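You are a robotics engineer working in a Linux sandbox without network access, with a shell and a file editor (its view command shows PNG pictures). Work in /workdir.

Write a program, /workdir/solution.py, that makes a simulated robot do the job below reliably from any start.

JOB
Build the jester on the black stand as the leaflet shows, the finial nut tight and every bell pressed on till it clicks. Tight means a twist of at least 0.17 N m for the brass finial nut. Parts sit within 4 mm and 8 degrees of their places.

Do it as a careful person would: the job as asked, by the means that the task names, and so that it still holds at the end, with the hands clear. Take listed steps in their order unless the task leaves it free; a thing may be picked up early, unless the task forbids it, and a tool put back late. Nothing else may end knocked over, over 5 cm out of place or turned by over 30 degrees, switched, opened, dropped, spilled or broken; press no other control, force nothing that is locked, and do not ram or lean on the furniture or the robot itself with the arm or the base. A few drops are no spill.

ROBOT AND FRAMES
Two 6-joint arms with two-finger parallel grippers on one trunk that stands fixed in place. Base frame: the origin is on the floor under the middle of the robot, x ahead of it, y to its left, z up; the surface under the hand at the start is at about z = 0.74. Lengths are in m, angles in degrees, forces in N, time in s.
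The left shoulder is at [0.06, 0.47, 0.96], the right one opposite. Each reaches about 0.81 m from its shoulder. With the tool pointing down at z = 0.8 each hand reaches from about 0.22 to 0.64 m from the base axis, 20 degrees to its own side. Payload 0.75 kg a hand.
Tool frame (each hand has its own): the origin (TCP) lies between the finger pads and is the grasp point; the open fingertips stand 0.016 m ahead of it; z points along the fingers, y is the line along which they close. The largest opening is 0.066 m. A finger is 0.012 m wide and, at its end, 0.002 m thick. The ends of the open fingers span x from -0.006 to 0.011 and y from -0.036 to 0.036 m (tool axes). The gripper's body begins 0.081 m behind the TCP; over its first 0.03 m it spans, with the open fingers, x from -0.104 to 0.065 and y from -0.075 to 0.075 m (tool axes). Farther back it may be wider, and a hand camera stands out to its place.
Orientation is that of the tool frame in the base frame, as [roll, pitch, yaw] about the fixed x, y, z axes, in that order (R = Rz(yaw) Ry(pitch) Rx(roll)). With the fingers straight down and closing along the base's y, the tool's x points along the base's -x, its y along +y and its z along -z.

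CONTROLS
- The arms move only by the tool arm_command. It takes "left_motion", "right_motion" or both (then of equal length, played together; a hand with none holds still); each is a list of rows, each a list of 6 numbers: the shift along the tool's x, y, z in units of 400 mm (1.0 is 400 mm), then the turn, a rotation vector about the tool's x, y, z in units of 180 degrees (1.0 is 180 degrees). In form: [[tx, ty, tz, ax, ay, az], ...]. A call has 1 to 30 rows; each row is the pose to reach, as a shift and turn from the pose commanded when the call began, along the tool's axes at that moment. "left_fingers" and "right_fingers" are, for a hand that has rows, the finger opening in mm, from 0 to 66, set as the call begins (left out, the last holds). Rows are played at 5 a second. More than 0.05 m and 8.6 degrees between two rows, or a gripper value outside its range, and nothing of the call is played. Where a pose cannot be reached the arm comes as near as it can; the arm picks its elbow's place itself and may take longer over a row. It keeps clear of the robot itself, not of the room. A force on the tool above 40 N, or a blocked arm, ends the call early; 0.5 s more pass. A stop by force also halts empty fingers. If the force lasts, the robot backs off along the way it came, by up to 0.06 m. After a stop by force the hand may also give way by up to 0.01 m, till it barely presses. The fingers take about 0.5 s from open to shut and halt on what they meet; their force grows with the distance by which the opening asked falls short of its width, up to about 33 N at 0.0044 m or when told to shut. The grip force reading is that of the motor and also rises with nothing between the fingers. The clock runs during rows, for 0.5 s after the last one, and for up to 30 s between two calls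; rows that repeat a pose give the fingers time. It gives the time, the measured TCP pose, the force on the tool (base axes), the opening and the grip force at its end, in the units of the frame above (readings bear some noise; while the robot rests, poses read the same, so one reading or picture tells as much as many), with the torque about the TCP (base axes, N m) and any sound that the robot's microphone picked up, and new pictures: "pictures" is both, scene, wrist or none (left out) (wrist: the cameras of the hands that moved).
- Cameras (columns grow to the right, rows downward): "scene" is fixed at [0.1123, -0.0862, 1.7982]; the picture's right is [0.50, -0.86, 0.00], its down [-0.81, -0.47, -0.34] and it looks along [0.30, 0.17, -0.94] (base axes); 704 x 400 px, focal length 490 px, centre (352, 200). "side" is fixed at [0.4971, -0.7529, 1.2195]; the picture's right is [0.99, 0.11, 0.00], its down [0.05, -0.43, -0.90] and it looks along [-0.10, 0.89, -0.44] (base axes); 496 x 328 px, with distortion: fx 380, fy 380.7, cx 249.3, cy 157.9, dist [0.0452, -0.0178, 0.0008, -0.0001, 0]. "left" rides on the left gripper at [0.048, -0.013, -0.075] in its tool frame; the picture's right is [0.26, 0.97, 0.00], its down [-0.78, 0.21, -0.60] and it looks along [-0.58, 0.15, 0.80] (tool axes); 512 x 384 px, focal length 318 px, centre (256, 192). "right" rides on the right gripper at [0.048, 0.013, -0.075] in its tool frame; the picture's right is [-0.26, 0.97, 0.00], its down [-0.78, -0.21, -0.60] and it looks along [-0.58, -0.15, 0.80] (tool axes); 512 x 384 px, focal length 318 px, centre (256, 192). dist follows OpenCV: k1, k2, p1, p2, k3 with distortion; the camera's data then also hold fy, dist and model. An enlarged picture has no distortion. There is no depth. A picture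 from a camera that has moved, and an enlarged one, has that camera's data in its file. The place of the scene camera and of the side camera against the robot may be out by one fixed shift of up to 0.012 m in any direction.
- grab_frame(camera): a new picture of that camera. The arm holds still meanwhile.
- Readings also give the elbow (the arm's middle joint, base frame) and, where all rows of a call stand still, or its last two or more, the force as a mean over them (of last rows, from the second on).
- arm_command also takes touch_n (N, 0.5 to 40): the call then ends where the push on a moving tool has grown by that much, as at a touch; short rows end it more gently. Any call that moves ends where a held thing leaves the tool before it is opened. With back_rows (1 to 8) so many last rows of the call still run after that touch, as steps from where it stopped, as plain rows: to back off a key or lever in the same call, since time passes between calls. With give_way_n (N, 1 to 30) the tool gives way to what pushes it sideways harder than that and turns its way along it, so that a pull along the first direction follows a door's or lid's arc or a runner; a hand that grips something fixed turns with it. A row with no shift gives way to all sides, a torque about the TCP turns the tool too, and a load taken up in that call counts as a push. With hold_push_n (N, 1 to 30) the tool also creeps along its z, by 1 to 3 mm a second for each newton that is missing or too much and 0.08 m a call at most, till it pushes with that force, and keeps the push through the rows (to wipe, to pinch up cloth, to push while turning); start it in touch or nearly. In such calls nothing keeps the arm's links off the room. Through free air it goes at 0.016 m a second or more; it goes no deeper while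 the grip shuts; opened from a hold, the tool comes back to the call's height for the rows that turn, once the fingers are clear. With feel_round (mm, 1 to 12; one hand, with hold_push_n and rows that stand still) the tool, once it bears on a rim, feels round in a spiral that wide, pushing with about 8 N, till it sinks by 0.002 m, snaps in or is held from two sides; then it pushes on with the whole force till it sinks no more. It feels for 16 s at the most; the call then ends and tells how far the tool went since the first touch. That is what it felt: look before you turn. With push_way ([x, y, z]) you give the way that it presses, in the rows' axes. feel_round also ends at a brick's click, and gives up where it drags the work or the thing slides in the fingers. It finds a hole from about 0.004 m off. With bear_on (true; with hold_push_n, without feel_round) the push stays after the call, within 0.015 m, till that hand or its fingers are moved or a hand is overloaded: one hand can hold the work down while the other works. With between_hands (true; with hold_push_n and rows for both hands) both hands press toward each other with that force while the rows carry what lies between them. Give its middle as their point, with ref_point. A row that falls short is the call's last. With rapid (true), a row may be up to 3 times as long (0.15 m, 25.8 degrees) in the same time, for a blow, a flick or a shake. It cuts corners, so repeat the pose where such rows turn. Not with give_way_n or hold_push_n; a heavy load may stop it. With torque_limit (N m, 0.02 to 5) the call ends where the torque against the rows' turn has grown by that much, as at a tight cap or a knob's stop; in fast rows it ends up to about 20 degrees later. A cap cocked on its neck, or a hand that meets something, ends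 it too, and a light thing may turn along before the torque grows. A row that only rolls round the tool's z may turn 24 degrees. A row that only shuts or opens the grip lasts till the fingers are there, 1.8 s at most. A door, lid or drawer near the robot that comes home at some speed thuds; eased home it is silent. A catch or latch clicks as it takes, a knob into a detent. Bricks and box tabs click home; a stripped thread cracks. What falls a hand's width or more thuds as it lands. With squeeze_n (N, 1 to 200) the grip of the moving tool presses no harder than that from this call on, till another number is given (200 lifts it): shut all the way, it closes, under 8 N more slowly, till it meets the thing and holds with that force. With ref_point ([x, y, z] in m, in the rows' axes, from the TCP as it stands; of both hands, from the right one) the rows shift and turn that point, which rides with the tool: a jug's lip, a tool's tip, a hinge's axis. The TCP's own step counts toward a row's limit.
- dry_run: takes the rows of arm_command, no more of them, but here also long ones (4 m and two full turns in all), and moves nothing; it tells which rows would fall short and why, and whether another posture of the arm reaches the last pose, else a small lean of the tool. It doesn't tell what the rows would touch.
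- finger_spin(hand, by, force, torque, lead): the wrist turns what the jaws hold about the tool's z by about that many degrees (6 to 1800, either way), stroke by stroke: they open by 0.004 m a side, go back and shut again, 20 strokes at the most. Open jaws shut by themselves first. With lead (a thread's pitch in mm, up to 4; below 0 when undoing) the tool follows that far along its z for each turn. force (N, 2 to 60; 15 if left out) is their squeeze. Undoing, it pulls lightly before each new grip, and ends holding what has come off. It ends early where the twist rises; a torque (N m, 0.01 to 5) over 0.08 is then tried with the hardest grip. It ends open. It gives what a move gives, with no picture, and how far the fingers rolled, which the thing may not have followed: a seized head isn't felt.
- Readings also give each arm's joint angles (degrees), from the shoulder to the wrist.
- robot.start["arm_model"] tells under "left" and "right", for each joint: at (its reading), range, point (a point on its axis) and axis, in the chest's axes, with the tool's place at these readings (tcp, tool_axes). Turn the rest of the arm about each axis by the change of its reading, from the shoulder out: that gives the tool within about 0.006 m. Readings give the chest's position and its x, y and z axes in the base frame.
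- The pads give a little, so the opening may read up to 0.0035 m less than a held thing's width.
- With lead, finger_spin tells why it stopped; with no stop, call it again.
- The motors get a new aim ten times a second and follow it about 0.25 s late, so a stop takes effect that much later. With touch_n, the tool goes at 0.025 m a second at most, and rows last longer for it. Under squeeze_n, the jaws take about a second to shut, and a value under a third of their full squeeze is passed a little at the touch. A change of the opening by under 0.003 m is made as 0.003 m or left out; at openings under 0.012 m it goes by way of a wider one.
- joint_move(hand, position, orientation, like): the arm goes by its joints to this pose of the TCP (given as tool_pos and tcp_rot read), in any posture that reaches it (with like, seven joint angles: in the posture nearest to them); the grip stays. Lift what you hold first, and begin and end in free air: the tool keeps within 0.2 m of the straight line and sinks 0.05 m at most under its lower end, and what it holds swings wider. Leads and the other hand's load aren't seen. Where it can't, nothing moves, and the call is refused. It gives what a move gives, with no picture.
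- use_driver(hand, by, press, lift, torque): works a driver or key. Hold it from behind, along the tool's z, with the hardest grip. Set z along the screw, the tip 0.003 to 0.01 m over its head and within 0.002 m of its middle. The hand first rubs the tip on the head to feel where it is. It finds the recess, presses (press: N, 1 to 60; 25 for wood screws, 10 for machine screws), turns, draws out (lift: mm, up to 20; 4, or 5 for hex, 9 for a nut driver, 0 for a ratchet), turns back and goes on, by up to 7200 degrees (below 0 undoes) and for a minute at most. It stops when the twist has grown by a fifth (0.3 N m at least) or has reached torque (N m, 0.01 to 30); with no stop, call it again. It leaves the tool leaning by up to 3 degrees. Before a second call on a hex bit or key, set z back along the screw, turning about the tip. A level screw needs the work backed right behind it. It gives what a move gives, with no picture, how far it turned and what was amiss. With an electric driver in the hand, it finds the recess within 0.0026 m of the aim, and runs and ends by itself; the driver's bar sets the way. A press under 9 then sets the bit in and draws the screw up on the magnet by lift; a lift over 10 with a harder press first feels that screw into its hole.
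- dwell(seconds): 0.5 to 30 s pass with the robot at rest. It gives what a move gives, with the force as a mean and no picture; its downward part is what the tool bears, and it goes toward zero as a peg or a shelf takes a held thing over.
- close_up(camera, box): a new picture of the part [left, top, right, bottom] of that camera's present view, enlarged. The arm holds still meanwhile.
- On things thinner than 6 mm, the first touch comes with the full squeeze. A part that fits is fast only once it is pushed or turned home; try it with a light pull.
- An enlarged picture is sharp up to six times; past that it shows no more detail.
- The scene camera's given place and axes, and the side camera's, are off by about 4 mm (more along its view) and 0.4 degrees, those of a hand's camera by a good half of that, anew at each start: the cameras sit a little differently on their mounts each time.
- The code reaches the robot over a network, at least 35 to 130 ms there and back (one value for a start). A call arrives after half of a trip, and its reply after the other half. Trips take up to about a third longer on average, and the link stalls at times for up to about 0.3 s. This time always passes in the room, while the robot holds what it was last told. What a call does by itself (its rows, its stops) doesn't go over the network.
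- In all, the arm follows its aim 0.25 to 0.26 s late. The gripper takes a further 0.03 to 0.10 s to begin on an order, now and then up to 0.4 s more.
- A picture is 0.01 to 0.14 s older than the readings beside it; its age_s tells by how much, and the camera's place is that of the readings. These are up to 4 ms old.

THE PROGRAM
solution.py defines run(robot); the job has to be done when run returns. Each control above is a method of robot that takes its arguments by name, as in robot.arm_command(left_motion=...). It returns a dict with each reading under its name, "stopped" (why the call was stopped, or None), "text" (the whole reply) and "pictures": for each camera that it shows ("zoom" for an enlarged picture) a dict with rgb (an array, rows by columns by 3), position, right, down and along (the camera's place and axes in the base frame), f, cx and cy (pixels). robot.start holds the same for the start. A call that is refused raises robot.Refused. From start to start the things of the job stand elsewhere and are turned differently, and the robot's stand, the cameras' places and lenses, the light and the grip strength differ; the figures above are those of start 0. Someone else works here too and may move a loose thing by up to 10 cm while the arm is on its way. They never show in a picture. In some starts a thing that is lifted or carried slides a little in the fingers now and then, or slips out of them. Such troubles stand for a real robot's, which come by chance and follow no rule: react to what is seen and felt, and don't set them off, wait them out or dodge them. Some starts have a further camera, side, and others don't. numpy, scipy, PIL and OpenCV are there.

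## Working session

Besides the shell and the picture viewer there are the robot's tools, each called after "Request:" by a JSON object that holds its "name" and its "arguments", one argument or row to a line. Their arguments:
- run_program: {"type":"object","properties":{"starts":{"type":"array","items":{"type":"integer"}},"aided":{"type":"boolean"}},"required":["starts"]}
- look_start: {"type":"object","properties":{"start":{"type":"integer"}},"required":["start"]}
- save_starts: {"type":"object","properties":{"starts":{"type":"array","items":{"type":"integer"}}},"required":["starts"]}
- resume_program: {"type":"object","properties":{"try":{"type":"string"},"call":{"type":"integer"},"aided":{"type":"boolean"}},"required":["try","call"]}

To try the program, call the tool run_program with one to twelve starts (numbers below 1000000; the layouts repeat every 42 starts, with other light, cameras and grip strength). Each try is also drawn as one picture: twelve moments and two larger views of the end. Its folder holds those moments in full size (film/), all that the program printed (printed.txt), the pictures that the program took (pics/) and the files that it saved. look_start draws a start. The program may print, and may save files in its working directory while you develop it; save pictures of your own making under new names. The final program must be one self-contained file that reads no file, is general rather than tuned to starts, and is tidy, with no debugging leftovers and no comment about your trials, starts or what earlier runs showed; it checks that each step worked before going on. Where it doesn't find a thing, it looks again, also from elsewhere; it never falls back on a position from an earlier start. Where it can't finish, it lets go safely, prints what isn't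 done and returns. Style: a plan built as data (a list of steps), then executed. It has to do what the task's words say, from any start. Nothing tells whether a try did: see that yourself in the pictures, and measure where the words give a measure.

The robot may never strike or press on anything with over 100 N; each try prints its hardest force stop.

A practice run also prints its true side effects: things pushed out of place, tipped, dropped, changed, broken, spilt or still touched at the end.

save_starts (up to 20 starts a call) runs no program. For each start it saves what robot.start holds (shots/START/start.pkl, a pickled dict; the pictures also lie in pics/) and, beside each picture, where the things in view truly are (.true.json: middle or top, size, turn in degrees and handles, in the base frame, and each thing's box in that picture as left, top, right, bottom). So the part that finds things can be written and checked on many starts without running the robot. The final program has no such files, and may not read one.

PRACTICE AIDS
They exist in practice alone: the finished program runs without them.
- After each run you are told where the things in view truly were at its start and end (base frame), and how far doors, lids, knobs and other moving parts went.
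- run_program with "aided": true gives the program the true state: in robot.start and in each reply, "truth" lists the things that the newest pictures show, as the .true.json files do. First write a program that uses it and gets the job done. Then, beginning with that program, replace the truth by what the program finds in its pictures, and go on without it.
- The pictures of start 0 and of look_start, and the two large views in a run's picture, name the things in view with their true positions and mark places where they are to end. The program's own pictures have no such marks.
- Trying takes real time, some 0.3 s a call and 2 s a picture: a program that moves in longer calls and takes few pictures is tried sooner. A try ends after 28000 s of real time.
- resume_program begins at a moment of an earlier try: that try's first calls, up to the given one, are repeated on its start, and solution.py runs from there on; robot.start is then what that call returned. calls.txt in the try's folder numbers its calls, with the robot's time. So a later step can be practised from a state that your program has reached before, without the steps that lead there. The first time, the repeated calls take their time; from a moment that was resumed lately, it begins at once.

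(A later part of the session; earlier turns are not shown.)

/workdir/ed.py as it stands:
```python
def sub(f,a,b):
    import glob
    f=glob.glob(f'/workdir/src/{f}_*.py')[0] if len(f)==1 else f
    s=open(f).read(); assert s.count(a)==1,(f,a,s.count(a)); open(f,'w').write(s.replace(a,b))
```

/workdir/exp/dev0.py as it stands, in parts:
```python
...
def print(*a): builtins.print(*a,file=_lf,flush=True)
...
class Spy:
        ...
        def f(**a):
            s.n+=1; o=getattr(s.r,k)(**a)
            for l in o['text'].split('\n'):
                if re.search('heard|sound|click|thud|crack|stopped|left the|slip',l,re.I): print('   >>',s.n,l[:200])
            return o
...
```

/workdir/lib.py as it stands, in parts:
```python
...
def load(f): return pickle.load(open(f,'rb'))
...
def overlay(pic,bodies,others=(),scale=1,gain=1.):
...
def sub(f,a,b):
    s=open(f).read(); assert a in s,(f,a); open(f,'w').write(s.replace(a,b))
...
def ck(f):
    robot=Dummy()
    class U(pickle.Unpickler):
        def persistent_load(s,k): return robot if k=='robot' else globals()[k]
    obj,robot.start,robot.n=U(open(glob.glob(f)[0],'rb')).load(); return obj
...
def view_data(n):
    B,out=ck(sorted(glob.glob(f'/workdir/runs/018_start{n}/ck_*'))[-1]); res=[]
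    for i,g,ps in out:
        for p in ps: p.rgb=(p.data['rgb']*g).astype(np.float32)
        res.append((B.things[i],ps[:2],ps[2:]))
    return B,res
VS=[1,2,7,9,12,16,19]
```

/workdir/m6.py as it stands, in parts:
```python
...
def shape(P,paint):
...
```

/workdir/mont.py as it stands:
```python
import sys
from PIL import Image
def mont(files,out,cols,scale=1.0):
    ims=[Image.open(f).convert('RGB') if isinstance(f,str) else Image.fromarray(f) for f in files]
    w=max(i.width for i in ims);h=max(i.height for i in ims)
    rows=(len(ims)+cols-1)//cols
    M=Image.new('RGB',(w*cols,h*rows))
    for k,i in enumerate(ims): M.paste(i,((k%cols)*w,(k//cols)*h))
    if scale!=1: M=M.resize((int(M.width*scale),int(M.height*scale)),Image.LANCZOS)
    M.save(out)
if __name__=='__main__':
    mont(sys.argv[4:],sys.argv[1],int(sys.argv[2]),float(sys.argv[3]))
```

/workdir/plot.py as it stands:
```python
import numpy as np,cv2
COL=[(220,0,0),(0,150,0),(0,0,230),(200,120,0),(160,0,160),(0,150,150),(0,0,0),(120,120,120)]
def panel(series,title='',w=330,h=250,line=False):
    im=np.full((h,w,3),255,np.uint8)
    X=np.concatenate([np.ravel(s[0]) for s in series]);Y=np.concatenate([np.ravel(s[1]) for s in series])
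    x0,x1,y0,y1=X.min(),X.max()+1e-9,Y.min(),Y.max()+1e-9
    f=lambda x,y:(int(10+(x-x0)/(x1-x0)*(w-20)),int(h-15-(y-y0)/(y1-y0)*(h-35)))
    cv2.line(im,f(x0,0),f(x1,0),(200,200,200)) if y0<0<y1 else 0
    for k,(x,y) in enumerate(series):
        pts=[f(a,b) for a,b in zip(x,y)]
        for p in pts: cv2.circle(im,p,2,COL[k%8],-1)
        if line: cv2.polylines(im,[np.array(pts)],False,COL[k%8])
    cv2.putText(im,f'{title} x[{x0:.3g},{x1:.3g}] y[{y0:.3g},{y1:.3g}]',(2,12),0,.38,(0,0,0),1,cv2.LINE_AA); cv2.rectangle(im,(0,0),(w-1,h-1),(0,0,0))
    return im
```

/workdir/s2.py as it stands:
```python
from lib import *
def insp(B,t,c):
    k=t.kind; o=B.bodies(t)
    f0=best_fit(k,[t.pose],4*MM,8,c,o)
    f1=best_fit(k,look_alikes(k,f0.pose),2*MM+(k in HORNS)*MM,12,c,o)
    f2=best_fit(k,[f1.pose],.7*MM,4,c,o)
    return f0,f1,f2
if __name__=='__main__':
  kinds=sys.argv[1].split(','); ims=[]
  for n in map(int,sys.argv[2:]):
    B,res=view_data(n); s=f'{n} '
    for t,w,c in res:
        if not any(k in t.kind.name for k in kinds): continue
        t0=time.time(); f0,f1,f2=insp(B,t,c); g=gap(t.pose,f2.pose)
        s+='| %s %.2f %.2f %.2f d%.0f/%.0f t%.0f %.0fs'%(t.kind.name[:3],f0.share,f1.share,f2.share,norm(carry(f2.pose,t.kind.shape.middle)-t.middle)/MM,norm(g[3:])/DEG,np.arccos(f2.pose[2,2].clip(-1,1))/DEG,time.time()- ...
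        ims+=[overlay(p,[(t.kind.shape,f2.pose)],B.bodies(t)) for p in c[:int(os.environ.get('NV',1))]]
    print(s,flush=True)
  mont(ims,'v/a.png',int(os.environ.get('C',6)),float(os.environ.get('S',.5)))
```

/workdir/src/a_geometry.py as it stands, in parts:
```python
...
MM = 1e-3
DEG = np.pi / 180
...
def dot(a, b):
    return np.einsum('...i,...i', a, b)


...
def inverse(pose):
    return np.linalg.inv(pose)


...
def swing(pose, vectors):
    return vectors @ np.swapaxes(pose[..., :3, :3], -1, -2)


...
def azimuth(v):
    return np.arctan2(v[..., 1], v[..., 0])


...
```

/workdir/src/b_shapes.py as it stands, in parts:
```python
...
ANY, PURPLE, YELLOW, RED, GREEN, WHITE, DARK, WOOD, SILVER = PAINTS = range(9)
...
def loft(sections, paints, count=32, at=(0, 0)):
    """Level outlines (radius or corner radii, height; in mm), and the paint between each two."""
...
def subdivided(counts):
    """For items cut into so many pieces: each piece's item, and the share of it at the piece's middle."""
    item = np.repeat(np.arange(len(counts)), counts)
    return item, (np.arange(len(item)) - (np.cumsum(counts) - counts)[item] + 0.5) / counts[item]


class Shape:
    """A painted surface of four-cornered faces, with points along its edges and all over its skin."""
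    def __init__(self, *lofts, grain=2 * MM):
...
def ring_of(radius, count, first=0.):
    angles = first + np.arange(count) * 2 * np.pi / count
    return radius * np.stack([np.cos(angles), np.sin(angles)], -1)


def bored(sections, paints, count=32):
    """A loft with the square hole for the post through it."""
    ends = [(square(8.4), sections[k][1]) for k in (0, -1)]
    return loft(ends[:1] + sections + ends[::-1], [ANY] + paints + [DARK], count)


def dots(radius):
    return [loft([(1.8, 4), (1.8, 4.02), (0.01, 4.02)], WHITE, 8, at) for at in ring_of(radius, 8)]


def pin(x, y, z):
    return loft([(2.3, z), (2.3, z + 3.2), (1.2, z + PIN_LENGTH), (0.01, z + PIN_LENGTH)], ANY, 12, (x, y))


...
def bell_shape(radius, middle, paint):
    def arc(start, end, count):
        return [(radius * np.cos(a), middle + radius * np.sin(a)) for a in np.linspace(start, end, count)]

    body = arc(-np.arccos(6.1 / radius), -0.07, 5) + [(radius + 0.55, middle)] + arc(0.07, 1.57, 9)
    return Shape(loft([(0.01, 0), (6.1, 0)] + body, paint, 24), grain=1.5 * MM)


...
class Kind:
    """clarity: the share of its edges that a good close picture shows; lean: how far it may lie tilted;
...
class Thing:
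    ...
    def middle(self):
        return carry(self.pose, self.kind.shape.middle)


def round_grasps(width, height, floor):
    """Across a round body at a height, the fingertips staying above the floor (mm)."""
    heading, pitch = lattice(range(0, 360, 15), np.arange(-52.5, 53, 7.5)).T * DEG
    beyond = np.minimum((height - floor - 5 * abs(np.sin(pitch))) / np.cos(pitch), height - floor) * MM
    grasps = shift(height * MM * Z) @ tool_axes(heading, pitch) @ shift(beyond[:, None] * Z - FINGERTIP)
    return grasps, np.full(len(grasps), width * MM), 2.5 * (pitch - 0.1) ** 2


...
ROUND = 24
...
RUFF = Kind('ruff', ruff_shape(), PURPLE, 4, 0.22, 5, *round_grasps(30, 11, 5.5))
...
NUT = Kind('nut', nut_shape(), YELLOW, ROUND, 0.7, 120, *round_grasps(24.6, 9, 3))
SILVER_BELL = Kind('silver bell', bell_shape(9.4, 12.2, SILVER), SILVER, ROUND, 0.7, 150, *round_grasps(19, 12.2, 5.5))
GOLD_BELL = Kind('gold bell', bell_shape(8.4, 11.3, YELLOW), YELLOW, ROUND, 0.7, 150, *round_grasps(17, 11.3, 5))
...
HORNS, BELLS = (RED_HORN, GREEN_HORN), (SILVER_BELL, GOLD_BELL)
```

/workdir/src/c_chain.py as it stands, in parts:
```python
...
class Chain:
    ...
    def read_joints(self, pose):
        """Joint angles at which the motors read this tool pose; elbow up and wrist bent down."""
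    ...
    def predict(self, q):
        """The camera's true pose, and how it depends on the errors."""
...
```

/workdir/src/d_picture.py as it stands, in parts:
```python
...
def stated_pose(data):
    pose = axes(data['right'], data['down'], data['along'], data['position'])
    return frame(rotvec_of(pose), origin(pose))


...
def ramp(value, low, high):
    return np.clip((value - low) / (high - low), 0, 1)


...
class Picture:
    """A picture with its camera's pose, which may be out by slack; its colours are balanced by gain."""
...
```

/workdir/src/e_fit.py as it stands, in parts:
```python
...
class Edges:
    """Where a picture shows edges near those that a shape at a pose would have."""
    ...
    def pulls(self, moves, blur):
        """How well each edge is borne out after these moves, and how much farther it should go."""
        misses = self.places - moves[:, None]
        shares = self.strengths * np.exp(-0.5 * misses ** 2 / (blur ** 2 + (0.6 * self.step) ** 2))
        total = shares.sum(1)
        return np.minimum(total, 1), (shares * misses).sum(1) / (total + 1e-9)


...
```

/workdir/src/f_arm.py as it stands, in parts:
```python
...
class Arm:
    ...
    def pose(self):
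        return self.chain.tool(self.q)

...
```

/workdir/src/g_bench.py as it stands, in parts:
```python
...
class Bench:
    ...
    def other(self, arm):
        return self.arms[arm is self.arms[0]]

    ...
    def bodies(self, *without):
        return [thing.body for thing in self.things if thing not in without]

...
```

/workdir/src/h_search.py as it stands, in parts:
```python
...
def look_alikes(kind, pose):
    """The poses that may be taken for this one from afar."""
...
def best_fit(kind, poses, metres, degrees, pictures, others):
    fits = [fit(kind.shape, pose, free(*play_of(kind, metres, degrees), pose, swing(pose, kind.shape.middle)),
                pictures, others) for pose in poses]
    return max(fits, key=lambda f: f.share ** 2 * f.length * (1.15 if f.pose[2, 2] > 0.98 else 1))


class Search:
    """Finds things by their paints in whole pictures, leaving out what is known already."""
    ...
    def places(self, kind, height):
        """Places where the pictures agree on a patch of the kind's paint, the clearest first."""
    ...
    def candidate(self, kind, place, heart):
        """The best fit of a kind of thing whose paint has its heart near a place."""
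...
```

View /workdir/v/a.png

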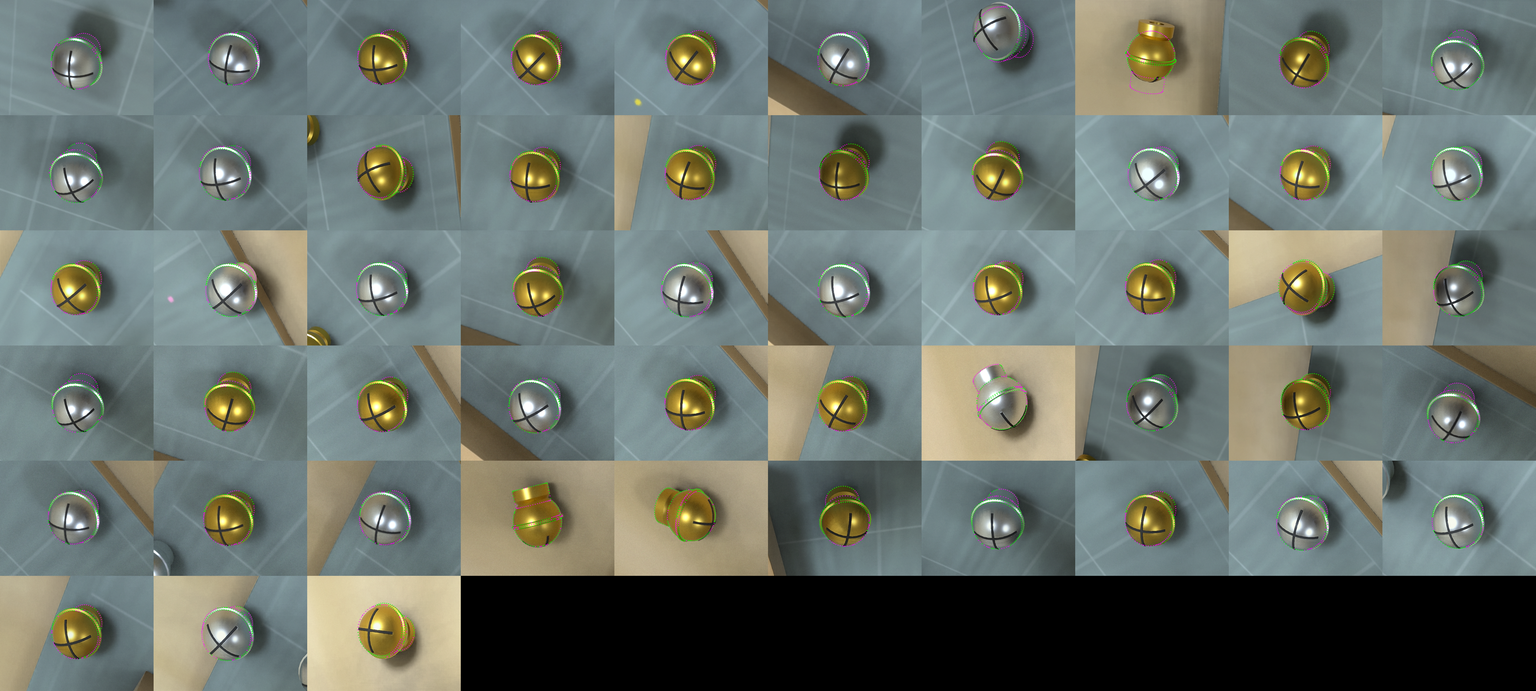

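View /workdir/v/b.png

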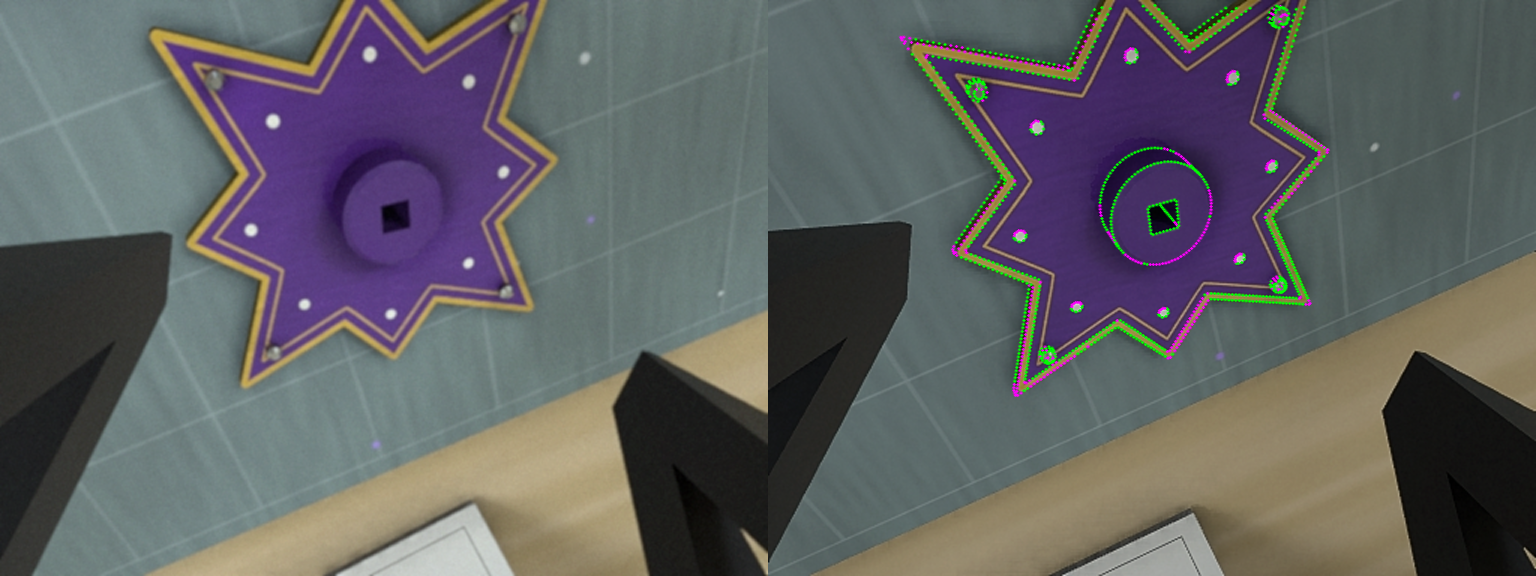

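```bash
cd /workdir && cat > s4.py <<'E'
from lib import *
from s2 import insp
ims=[]
for n,idx in ((1,[7]),(12,[7]),(16,[6])):
    B,res=view_data(n); res=[r for r in res if r[0].kind in BELLS]
    for i in idx:
        t,w,c=res[i]; f=insp(B,t,c)[2]; print(f.share,np.arccos(f.pose[2,2])/DEG)
        ims+=[overlay(p,[(t.kind.shape,f.pose)],scale=1.5)[40:-40,130:-130] for p in c]
mont(ims,'v/a.png',3,1)
E
python3 s4.py
```

```text
0.5165096634605167 101.61720092620438
0.4397581753905704 90.64247739189003
0.5115954094215901 75.33834218191906
```

View /workdir/v/a.png

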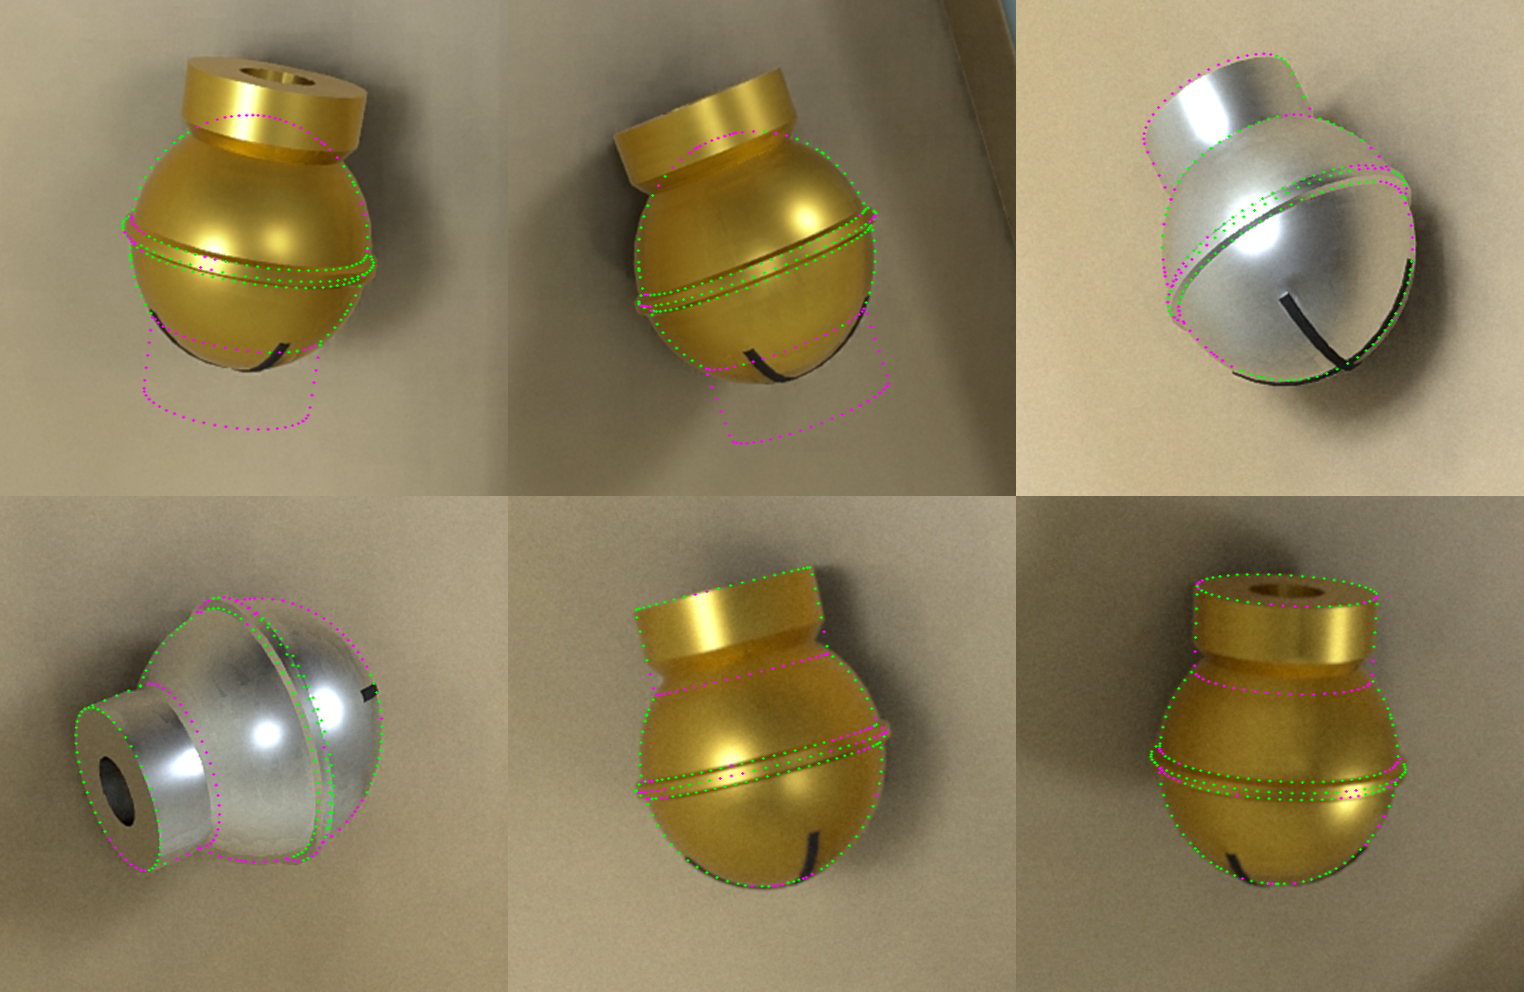

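```bash
cd /workdir && python3 - <<'E'
from ed import sub
sub('b','''    body = arc(-np.arccos(6.1 / radius), -0.07, 5) + [(radius + 0.55, middle)] + arc(0.07, 1.57, 9)
    return Shape(loft([(0.01, 0), (6.1, 0)] + body, paint, 24), grain=1.5 * MM)
''','''    body = arc(np.arcsin((4.8 - middle) / radius), -0.07, 5) + [(radius + 0.55, middle)] + arc(0.07, 1.57, 9)
    return Shape(loft([(0.01, 4), (2.5, 0), (6.1, 0), (6.1, 4)] + body, paint, 24), grain=1.5 * MM, middle=middle * MM * Z)
''')
sub('b','def __init__(self, *lofts, grain=2 * MM):','def __init__(self, *lofts, grain=2 * MM, middle=None):')
sub('b','self.middle = (a.min(0) + c.max(0)) / 2','self.middle = (a.min(0) + c.max(0)) / 2 if middle is None else middle')
E
cat > s5.py <<'E'
from lib import *
for n,idx in ((1,[6,7]),(12,[7]),(16,[2,6,7]),(19,[7])):
    B,res=view_data(n); res=[r for r in res if r[0].kind in BELLS]
    for i in idx:
        t,w,c=res[i]; k=t.kind; o=B.bodies(t); f0=best_fit(k,[t.pose],4*MM,8,c,o); print(n,i,k.name,'%.2f'%f0.share)
        for m,d in ((2,12),(1,15),(.5,15)):
            fs=sorted([best_fit(k,[p],m*MM,d,c,o) for p in look_alikes(k,f0.pose)],key=lambda f:-f.share)
            print('   ',m,d,' | '.join('%.2f t%.0f h%.0f'%(f.share,np.arccos(f.pose[2,2])/DEG,azimuth(f.pose[:3,2])/DEG) for f in fs[:7]))
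E
python3 s5.py
```

```text
1 6 silver bell 0.22
    2 12 0.38 t89 h99 | 0.37 t4 h-5 | 0.35 t91 h-82 | 0.34 t7 h-30 | 0.33 t16 h-56 | 0.32 t20 h-71 | 0.31 t90 h-80
    1 15 0.31 t22 h-60 | 0.30 t138 h72 | 0.29 t138 h73 | 0.29 t21 h-54 | 0.29 t29 h-83 | 0.28 t46 h-103 | 0.28 t45 h-103
    0.5 15 0.29 t138 h71 | 0.28 t46 h-102 | 0.27 t47 h-101 | 0.27 t45 h-102 | 0.27 t47 h-106 | 0.27 t47 h-105 | 0.27 t88 h-169
1 7 gold bell 0.31
    2 12 0.58 t75 h-7 | 0.52 t72 h-6 | 0.51 t102 h173 | 0.51 t71 h-6 | 0.51 t102 h173 | 0.50 t70 h-7 | 0.50 t102 h173
    1 15 0.58 t75 h-7 | 0.51 t70 h-6 | 0.51 t72 h-6 | 0.51 t102 h173 | 0.50 t70 h-7 | 0.50 t101 h173 | 0.50 t102 h173
    0.5 15 0.57 t75 h-7 | 0.52 t70 h-7 | 0.51 t72 h-6 | 0.50 t102 h173 | 0.50 t102 h173 | 0.49 t102 h173 | 0.48 t70 h-7
12 7 silver bell 0.23
    2 12 0.47 t90 h100 | 0.46 t90 h100 | 0.34 t89 h-79 | 0.34 t86 h-80 | 0.34 t88 h102 | 0.28 t25 h-175 | 0.28 t85 h97
    1 15 0.47 t90 h100 | 0.34 t89 h-79 | 0.33 t86 h-80 | 0.33 t89 h100 | 0.33 t88 h100 | 0.32 t89 h102 | 0.27 t88 h-81
    0.5 15 0.46 t91 h100 | 0.33 t87 h-79 | 0.33 t87 h-79 | 0.32 t90 h100 | 0.31 t90 h101 | 0.29 t89 h101 | 0.27 t87 h-79
16 2 silver bell 0.38
    2 12 0.39 t0 h9 | 0.39 t0 h4 | 0.39 t0 h17 | 0.39 t0 h27 | 0.39 t0 h32 | 0.39 t0 h43 | 0.39 t0 h35
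    1 15 0.39 t0 h31 | 0.39 t0 h25 | 0.39 t1 h19 | 0.38 t1 h35 | 0.38 t0 h10 | 0.38 t0 h8 | 0.38 t0 h80
    0.5 15 0.39 t0 h27 | 0.38 t1 h-1 | 0.38 t1 h-12 | 0.37 t0 h76 | 0.37 t1 h16 | 0.37 t1 h47 | 0.36 t1 h36
16 6 gold bell 0.25
    2 12 0.53 t74 h41 | 0.52 t73 h41 | 0.49 t72 h40 | 0.47 t71 h41 | 0.44 t102 h-140 | 0.44 t102 h-140 | 0.43 t102 h-141
    1 15 0.53 t74 h41 | 0.49 t72 h40 | 0.49 t72 h40 | 0.46 t71 h42 | 0.44 t102 h-140 | 0.43 t102 h-140 | 0.37 t101 h-140
    0.5 15 0.52 t73 h41 | 0.48 t72 h40 | 0.48 t72 h40 | 0.48 t72 h41 | 0.45 t102 h-140 | 0.44 t102 h-140 | 0.37 t102 h-140
16 7 gold bell 0.30
    2 12 0.50 t74 h117 | 0.49 t74 h118 | 0.44 t72 h118 | 0.44 t71 h119 | 0.43 t70 h120 | 0.33 t106 h-63 | 0.32 t101 h-67
    1 15 0.50 t74 h117 | 0.50 t74 h117 | 0.44 t72 h118 | 0.43 t71 h117 | 0.42 t69 h120 | 0.33 t101 h-67 | 0.32 t104 h-65
    0.5 15 0.50 t74 h118 | 0.49 t74 h117 | 0.42 t71 h116 | 0.42 t70 h120 | 0.36 t70 h109 | 0.33 t34 h-134 | 0.32 t105 h-65
19 7 gold bell 0.65
    2 12 0.65 t0 h-62 | 0.64 t0 h48 | 0.63 t0 h112 | 0.63 t0 h-34 | 0.63 t0 h-18 | 0.62 t0 h14 | 0.52 t6 h174
    1 15 0.65 t0 h-58 | 0.64 t0 h48 | 0.64 t0 h-35 | 0.63 t0 h5 | 0.63 t0 h-16 | 0.62 t0 h103 | 0.53 t5 h172
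    0.5 15 0.65 t0 h-66 | 0.63 t0 h43 | 0.61 t0 h-4 | 0.61 t0 h15 | 0.61 t0 h-25 | 0.61 t0 h106 | 0.52 t6 h169
```

```bash
cd /workdir && cat > m7.py <<'E'
from lib import *
from s2 import insp
def ends(s):
    a,b,c,d=np.moveaxis(s.quads,1,0); return np.r_[b,c],np.r_[c-b,d-c]
def tune(kind,shape,P,grain,least,blurs=(.4,.3,.2,.15,.15,.1,.1)):
    D=[]; P=np.array(P,float)
    for n in VS:
        B,res=view_data(n)
        for t,w,c in res:
            if t.kind is kind:
                f=best_fit(kind,[t.pose],3*MM,6,c,B.bodies(t))
                if f.share<least or kind.symmetry!=ROUND: f=insp(B,t,c)[2]
                for p in c: p.hands=p.hands[:2]; p.data=None
                if f.share>least and (len(D)<10 or f.pose[2,2]<.9): D.append([f.pose,c])
    for it,blur in enumerate(blurs):
        s=shape(*P); st,ru=ends(s); e,sh=subdivided((norm(ru,axis=1)/(0.7*grain*MM)).astype(int)+1); dP=[]
        for k in range(len(P)):
            s2,r2=ends(shape(*P+.01*np.eye(len(P))[k])); dP.append(((s2-st)[e]+sh[:,None]*(r2-ru)[e])/.01)
        dP=np.array(dP); N=np.eye(len(P))*2; g=np.zeros(len(P)); shares=[]
        for d in D:
            pose,c=d; f=best_fit(Kind('',s,0,kind.symmetry,0,10),[pose],.5*MM,2,c,[]); d[0]=pose=f.pose; shares.append(f.share); A=[];r=[];W=[]
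            for j,p in enumerate(c):
                E=Edges(p,s,pose,[],1.5*MM); b,m=E.pulls(np.zeros(len(E.uv)),blur*MM)
                sl=np.zeros((len(b),4)); sl[:,2*j:2*j+2]=E.across*.4*MM
                A.append(np.c_[dot(swing(pose,dP[:,E.index]),E.slopes[:,:3]).T,E.slopes*np.r_[[3*MM]*3,[.1]*3],sl]); r.append(m); W.append(b*E.lengths/(2*MM)/(.3*MM)**2)
            A,r,W=np.vstack(A),np.concatenate(r),np.concatenate(W); H=A.T@(A*W[:,None]); h=A.T@(W*r); n=len(P); H[n:,n:]+=np.eye(10)
            K=H[:n,n:]@np.linalg.inv(H[n:,n:]); N+=H[:n,:n]-K@H[n:,:n]; g+=h[:n]-K@h[n:]
        P=P+1.5*np.linalg.solve(N,g)
        if it in (0,len(blurs)-2,len(blurs)-1): print(kind.name,it,'%.3f'%np.mean(shares),P,flush=True)
    print(np.array(shares),np.array([d[0][2,3]/MM for d in D]),np.array([np.arccos(d[0][2,2])/DEG for d in D]))
def bell(paint):
    def f(radius,middle,w1,w2,h,br,bh,nh,sr):
        def arc(start, end, count): return [(radius * np.cos(a), middle + radius * np.sin(a)) for a in np.linspace(start, end, count)]
        body = arc(np.arcsin((nh - middle) / radius), -w1/radius, 5) + [(radius + h, middle-w2),(radius + h, middle+w2)] + arc(w1/radius, 1.57, 9)
        return Shape(loft([(0.01, 4), (sr, 0), (br, 0), (br, bh)] + body, paint, 24), grain=1.5 * MM, middle=middle * MM * Z)
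    return f
def nut(a,b,c,d,e,f,g,h,i,j,k): return Shape(loft([(0.01, 0), (a, 0), (b, c), (b, d), (e, f), (g, h), (i, j), (0.01, k)], YELLOW), grain=1.5 * MM)
def ruff(a,b,c,d,e,f,t,dr,hr,hh,pr):
    rim, field = [a, b, c, b] * 4, [d,e,f,e] * 4
    plate = bored([(rim, 4-t), (rim, 4), (field, 4), (hr, 4), (hr, hh-1.4), (11, hh)], [YELLOW] * 2 + [PURPLE] * 4)
    return Shape(plate, *dots(dr), *[pin(*at,4) for at in ring_of(pr, 4, 45 * DEG)])
if __name__=='__main__':
    tune(GOLD_BELL,bell(YELLOW),[8.4,11.3,.9,.42,.5,6.1,4,4.8,2.5],1.5,.4)
    tune(SILVER_BELL,bell(SILVER),[9.4,12.2,.9,.42,.5,6.1,4,4.8,2.5],1.5,.4)
    tune(NUT,nut,[11.3,12.3,1.2,13.7,4.8,17.7,6.5,22,4,26.2,26.8],1.5,.38)
    tune(RUFF,ruff,[58,42.2,76,55.2,39.4,70.6,4,39,15,16,57],2,.25,(.6,.5,.4,.3,.3,.2))
E
python3 m7.py
```

```text
gold bell 0 0.467 [ 8.38 11.27  0.5   0.5   0.39  6.13  3.81  4.52  1.96]
gold bell 5 0.484 [ 8.47 11.25  0.27  0.77  0.29  6.23  3.44  4.58  2.51]
gold bell 6 0.470 [ 8.47 11.24  0.22  0.78  0.3   6.25  3.44  4.59  2.5 ]
[0.43 0.44 0.48 0.52 0.43 0.47 0.53 0.54 0.44 0.41 0.53 0.43] [749.97 749.74 749.72 746.   750.13 749.46 749.7  749.59 749.32 749.51 745.82 745.93] [ 1.5   1.44  1.27 75.67  1.48  1.38  1.44  1.52  1.47  1.69 75.89 75.98]
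silver bell 0 0.517 [ 9.41 12.23  0.41  0.29  0.35  6.22  3.89  4.65  2.39]
silver bell 5 0.402 [ 9.38 12.23  0.03  0.79  0.27  6.31  4.62  3.8   2.58]
silver bell 6 0.385 [ 9.37 12.16  0.02  0.78  0.27  6.33  4.63  3.67  2.56]
[0.34 0.39 0.4  0.38 0.38 0.41 0.38 0.42 0.4  0.39 0.33] [748.9  748.99 749.16 749.07 749.13 749.15 749.12 749.27 749.1  749.11 748.91] [ 0.45  0.21  0.17  0.47  0.42  0.13  0.24  0.15  0.17  0.12 89.78]
nut 0 0.463 [11.3  12.52  2.28 13.67  4.76 17.67  6.5  21.36  4.07 25.76 26.8 ]
nut 5 0.523 [11.22 12.52  2.25 13.75  4.74 17.24  6.49 21.61  4.04 25.72 26.8 ]
nut 6 0.522 [11.26 12.52  2.24 13.74  4.76 17.27  6.5  21.63  4.04 25.72 26.8 ]
[0.51 0.55 0.48 0.53 0.57 0.51 0.51] [749.13 745.31 749.34 749.53 749.35 749.31 749.18] [ 0.17 23.94  0.28  0.12  0.05  0.27  0.27]
ruff 0 0.404 [57.88 42.07 75.83 55.16 39.43 70.56  3.16 39.06 14.99 15.66 57.06]
ruff 4 0.421 [58.   42.11 76.03 55.14 39.43 70.55  3.6  39.03 15.   15.77 57.02]
ruff 5 0.421 [58.02 42.11 76.07 55.14 39.41 70.54  3.63 39.03 15.   15.77 56.98]
[0.37 0.37 0.37 0.41 0.52 0.52 0.4 ] [748.89 748.88 748.93 748.75 749.   748.72 748.8 ] [0.04 0.08 0.08 0.1  0.09 0.13 0.07]
```

```bash
cd /workdir && python3 - <<'E'
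from ed import sub
sub('b','[(0.01, 0), (11.3, 0), (12.3, 1.2), (12.3, 13.7), (4.8, 17.7), (6.5, 22), (4, 26.2), (0.01, 26.8)]','[(0.01, 0), (11.3, 0), (12.5, 2.2), (12.5, 13.7), (4.8, 17.3), (6.5, 21.6), (4, 25.7), (0.01, 26.8)]')
sub('b','[58, 42.2, 76, 42.2] * 4, [55.2, 39.4, 70.6, 39.4] * 4','[58, 42.1, 76, 42.1] * 4, [55.15, 39.4, 70.55, 39.4] * 4')
E
cat > m8.py <<'E'
from m7 import *
def bell(paint):
    def f(radius,middle,w2,h,br,nh,sr):
        w1=w2+.9
        def arc(start, end, count): return [(radius * np.cos(a), middle + radius * np.sin(a)) for a in np.linspace(start, end, count)]
        body = arc(np.arcsin((nh - middle) / radius), -w1/radius, 5) + [(radius + h, middle-w2),(radius + h, middle+w2)] + arc(w1/radius, 1.57, 9)
        return Shape(loft([(0.01, 4), (sr, 0), (br, 0), (br, 4)] + body, paint, 24), grain=1.5 * MM, middle=middle * MM * Z)
    return f
tune(GOLD_BELL,bell(YELLOW),[8.4,11.3,.55,.55,6.1,4.8,2.5],1.5,.4,(.2,.15,.15,.1,.1))
tune(SILVER_BELL,bell(SILVER),[9.4,12.2,.55,.55,6.1,4.8,2.5],1.5,.4,(.2,.15,.15,.1,.1))
E
python3 m8.py
```

```text
gold bell 0 0.451 [ 8.38 11.31  0.62  0.54  6.14  4.64  2.33]
gold bell 3 0.464 [ 8.41 11.22  0.72  0.5   6.25  4.62  2.52]
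gold bell 4 0.463 [ 8.42 11.21  0.72  0.49  6.26  4.61  2.51]
[0.4  0.42 0.45 0.59 0.4  0.45 0.46 0.49 0.4  0.36 0.6  0.52] [749.63 749.4  749.27 746.22 749.86 749.12 749.47 749.38 749.3  748.95 745.84 745.86] [ 2.39  2.46  2.42 75.38  2.19  2.06  2.53  2.56  2.16  2.25 75.54 75.33]
silver bell 0 0.414 [ 9.4  12.18  0.43  0.52  6.26  4.65  2.53]
silver bell 3 0.406 [ 9.45 12.24  0.37  0.48  6.33  4.72  2.6 ]
silver bell 4 0.406 [ 9.46 12.22  0.39  0.48  6.33  4.7   2.59]
[0.37 0.4  0.39 0.41 0.41 0.4  0.38 0.44 0.39 0.39 0.48] [748.93 749.03 749.52 749.12 749.13 749.41 749.39 749.53 748.98 749.27 749.43] [ 2.    2.07  1.64  1.18  1.23  1.63  1.79  1.2   1.86  1.8  89.97]
```

```bash
cd /workdir && sed -i 's/w1=w2+.9/w1=w2/; s/\[(radius + h, middle-w2),(radius + h, middle+w2)\]/[(radius + h, middle)]/; s/\.55,\.55,6\.1/.7,.55,6.25/' m8.py && python3 m8.py
```

```text
gold bell 0 0.486 [ 8.44 11.32  0.61  0.57  6.22  4.65  2.35]
gold bell 3 0.496 [ 8.47 11.33  0.51  0.57  6.24  4.51  2.44]
gold bell 4 0.498 [ 8.47 11.34  0.49  0.57  6.23  4.51  2.41]
[0.44 0.45 0.49 0.59 0.45 0.55 0.53 0.56 0.45 0.42 0.56 0.49] [749.28 749.07 749.04 746.13 749.41 748.99 749.14 749.14 748.77 748.93 746.03 745.58] [ 0.49  0.44  0.24 76.89  0.34  0.34  0.27  0.31  0.54  0.67 76.72 73.66]
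silver bell 0 0.451 [ 9.45 12.18  0.61  0.47  6.24  4.59  2.56]
silver bell 3 0.453 [ 9.48 12.12  0.48  0.55  6.27  4.42  2.69]
silver bell 4 0.457 [ 9.48 12.12  0.49  0.55  6.27  4.42  2.73]
[0.41 0.46 0.46 0.44 0.44 0.48 0.45 0.49 0.47 0.46 0.47] [748.88 748.92 749.1  749.02 749.02 749.08 749.05 749.19 749.01 748.99 749.92] [ 0.36  0.31  0.24  0.42  0.36  0.25  0.41  0.35  0.25  0.24 92.32]
```

```bash
cd /workdir && python3 - <<'E'
from ed import sub
sub('b','''arc(np.arcsin((4.8 - middle) / radius), -0.07, 5) + [(radius + 0.55, middle)] + arc(0.07, 1.57, 9)
    return Shape(loft([(0.01, 4), (2.5, 0), (6.1, 0), (6.1, 4)] + body,''','''arc(np.arcsin((4.6 - middle) / radius), -0.06, 5) + [(radius + 0.55, middle)] + arc(0.06, 1.57, 9)
    return Shape(loft([(0.01, 4), (2.5, 0), (6.25, 0), (6.25, 4)] + body,''')
sub('b',"bell_shape(9.4, 12.2, SILVER), SILVER, ROUND, 0.7, 150","bell_shape(9.5, 12.15, SILVER), SILVER, ROUND, 0.46, 120")
sub('b',"bell_shape(8.4, 11.3, YELLOW), YELLOW, ROUND, 0.7, 150","bell_shape(8.5, 11.3, YELLOW), YELLOW, ROUND, 0.5, 120")
sub('b',"PURPLE, 4, 0.22","PURPLE, 4, 0.36")
sub('b',"RED, 4, 0.3,","RED, 4, 0.4,")
sub('b',"YELLOW, ROUND, 0.7, 120, *round_grasps(24.6, 9, 3)","YELLOW, ROUND, 0.52, 120, *round_grasps(25, 9, 3)")
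sub('b',"RED, 1, 0.7,","RED, 1, 0.6,")
sub('b',"GREEN, 1, 0.65,","GREEN, 1, 0.52,")
sub('b',"WHITE, 1, 0.65,","WHITE, 1, 0.6,")
sub('b',"DARK, 4, 0.7)","DARK, 4, 0.62)")
E
ls runs/018_start7/pics | head -20; cat runs/018_start7/pics/$(ls runs/018_start7/pics | grep json | sed -n 7p); cat >> lib.py <<'E'
import json
def run_pics(B,run,lo,hi):
    out=[]
    for f in sorted(glob.glob(f'/workdir/runs/{run}/pics/*_*.png')):
        b=os.path.basename(f)[:-4]; k,side=int(b.split('_')[0]),b.split('_')[1]
        if lo<=k<=hi and side in ('left','right'):
            d=json.load(open(f[:-4]+'.json')); d['rgb']=np.array(Image.open(f).convert('RGB')); a=B.arms[side=='right']
            q=a.chain.read_joints(stated_pose(d)@inverse(a.chain.mount)); p=Picture(d,a.chain.predict(q)[0],a.gain); p.hands=a.bodies(q,.066)[:2]+B.other(a).bodies(); p.k=k; out.append(p)
    return out
E
```

```text
000_left.json
000_left.png
000_right.json
000_right.png
000_scene.json
000_scene.png
000_side.json
000_side.png
009_scene.json
009_scene.png
012_left.json
012_left.png
013_left.json
013_left.png
017_left.json
017_left.png
021_left.json
021_left.png
026_left.json
026_left.png
{"position": [0.4101, 0.3062, 1.0778], "right": [0.1596, 0.9872, -0.0034], "down": [0.9664, -0.1556, 0.2043], "along": [0.2011, -0.0359, -0.9789], "f": 318.5, "cx": 256.0, "cy": 192.0, "age_s": 0.017}
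```

```bash
cd /workdir && cat > s6.py <<'E'
from lib import *
for n in map(int,sys.argv[1:]):
    B=ck(f'runs/018_start{n}/ck_0053*'); pics=run_pics(B,f'018_start{n}',1,68); pics=[p for a,p in zip(pics[1:]+[None],pics) if not(a and a.k==p.k+1)]
    B.things=[t for t in B.things if t.kind is not SILVER_BELL]; S=Search(B,pics); k=SILVER_BELL; heart=k.shape.skin.mean(0); s=f'{n} {len(pics)}'; ims=[]
    for pl in S.places(k,k.shape.middle[2])[:9]:
        f=S.candidate(k,pl,heart); s+='| %d %d %.2f '%(*pl[:2]/MM,f.share)
    print(s)
mont([np.where(v[SILVER,...,None]>0,[255,0,255],p.rgb.clip(0,255)).astype(np.uint8) for p,v in zip(pics[5:11],S.votes[5:11])],'v/a.png',3,.9)
E
python3 s6.py 1 2 9 12 16 19 7
```

```text
1 12| 329 -107 0.31 | 453 -239 0.29 | 341 20 0.22 | 329 -339 0.29 
2 12| 433 -63 0.29 | 477 -59 0.27 | 413 -107 0.28 | 365 40 0.12 
9 12| 283 -55 0.33 | 293 -135 0.32 | 370 -89 0.30 | 421 -143 0.32 
12 12| 299 84 0.39 | 432 -179 0.30 | 336 -24 0.29 | 315 -360 0.24 | 596 -183 0.22 
16 12| 310 153 0.28 | 300 -174 0.20 | 420 -204 0.23 | 536 -218 0.14 | 298 -62 0.28 
19 12| 294 -215 0.30 | 390 -284 0.33 | 408 -13 0.30 | 388 -248 0.31 
7 12| 308 -70 0.27 | 410 -267 0.25 
```

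View /workdir/v/a.png

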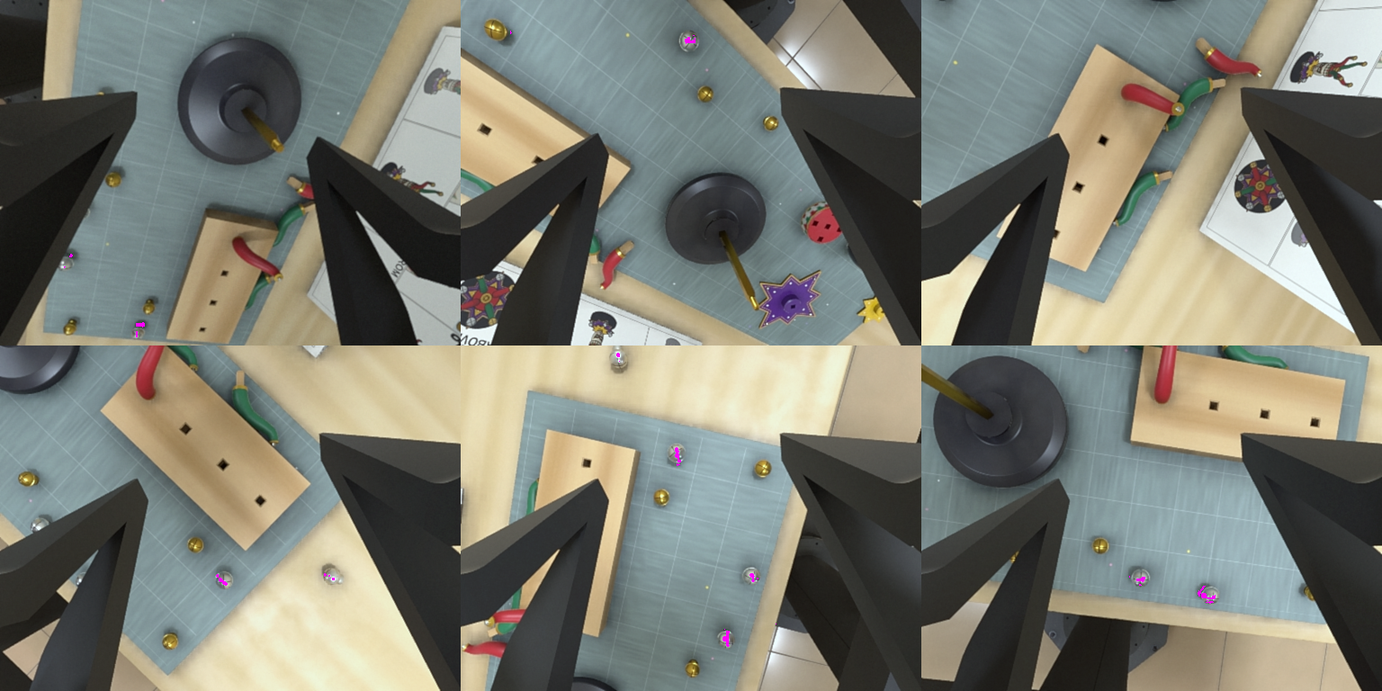

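```bash
cd /workdir && python3 - <<'E'
from ed import sub
sub('h','ramp(glints, 0.2, 0.45) * ramp(np.ptp(logs, axis=-1), 0.4, 0.25)','ramp(cv2.dilate(glints, patch), 0.2, 0.4) * ramp(np.ptp(logs, axis=-1), 0.4, 0.25)')
E
python3 s6.py 1 2 9 12 7 19 16
```

```text
1 12| 329 -107 0.31 | 453 -239 0.29 | 329 -339 0.29 | 341 16 0.23 | 585 -179 0.12 | 585 -211 0.04 | 557 -99 0.08 | 581 -339 0.00 | 581 -283 0.00 
2 12| 477 -59 0.27 | 413 -107 0.28 | 433 -63 0.29 | 365 40 0.12 | 369 472 0.11 | 605 -63 0.14 | 573 -59 0.06 | 665 -155 0.00 | 545 -59 0.05 
9 12| 370 -85 0.31 | 421 -143 0.32 | 283 -51 0.33 | 293 -135 0.32 | 685 306 0.13 | 357 318 0.15 | 565 -302 0.16 | 487 -64 0.20 | 379 386 0.09 
12 12| 432 -175 0.30 | 336 -24 0.29 | 299 88 0.37 | 315 -356 0.24 | 387 397 0.10 | 541 -282 0.11 | 598 -87 0.17 | 596 -183 0.22 | 490 375 0.08 
7 12| 308 -70 0.27 | 410 -263 0.26 | 497 -352 0.21 | 299 -150 0.29 | 496 -32 0.04 | 256 -6 0.00 | 563 -128 0.07 | 372 412 0.07 | 520 -36 0.00 
19 12| 408 -13 0.30 | 388 -248 0.31 | 390 -288 0.33 | 294 -215 0.30 | 488 -25 0.11 | 548 -32 0.00 | 451 344 0.11 | 504 -30 0.00 | 520 -31 0.00 
16 12| 420 -204 0.23 | 306 149 0.30 | 294 -58 0.27 | 300 -174 0.20 | 536 -218 0.14 | 364 490 0.08 | 468 472 0.08 | 484 44 0.13 | 573 206 0.08 
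```

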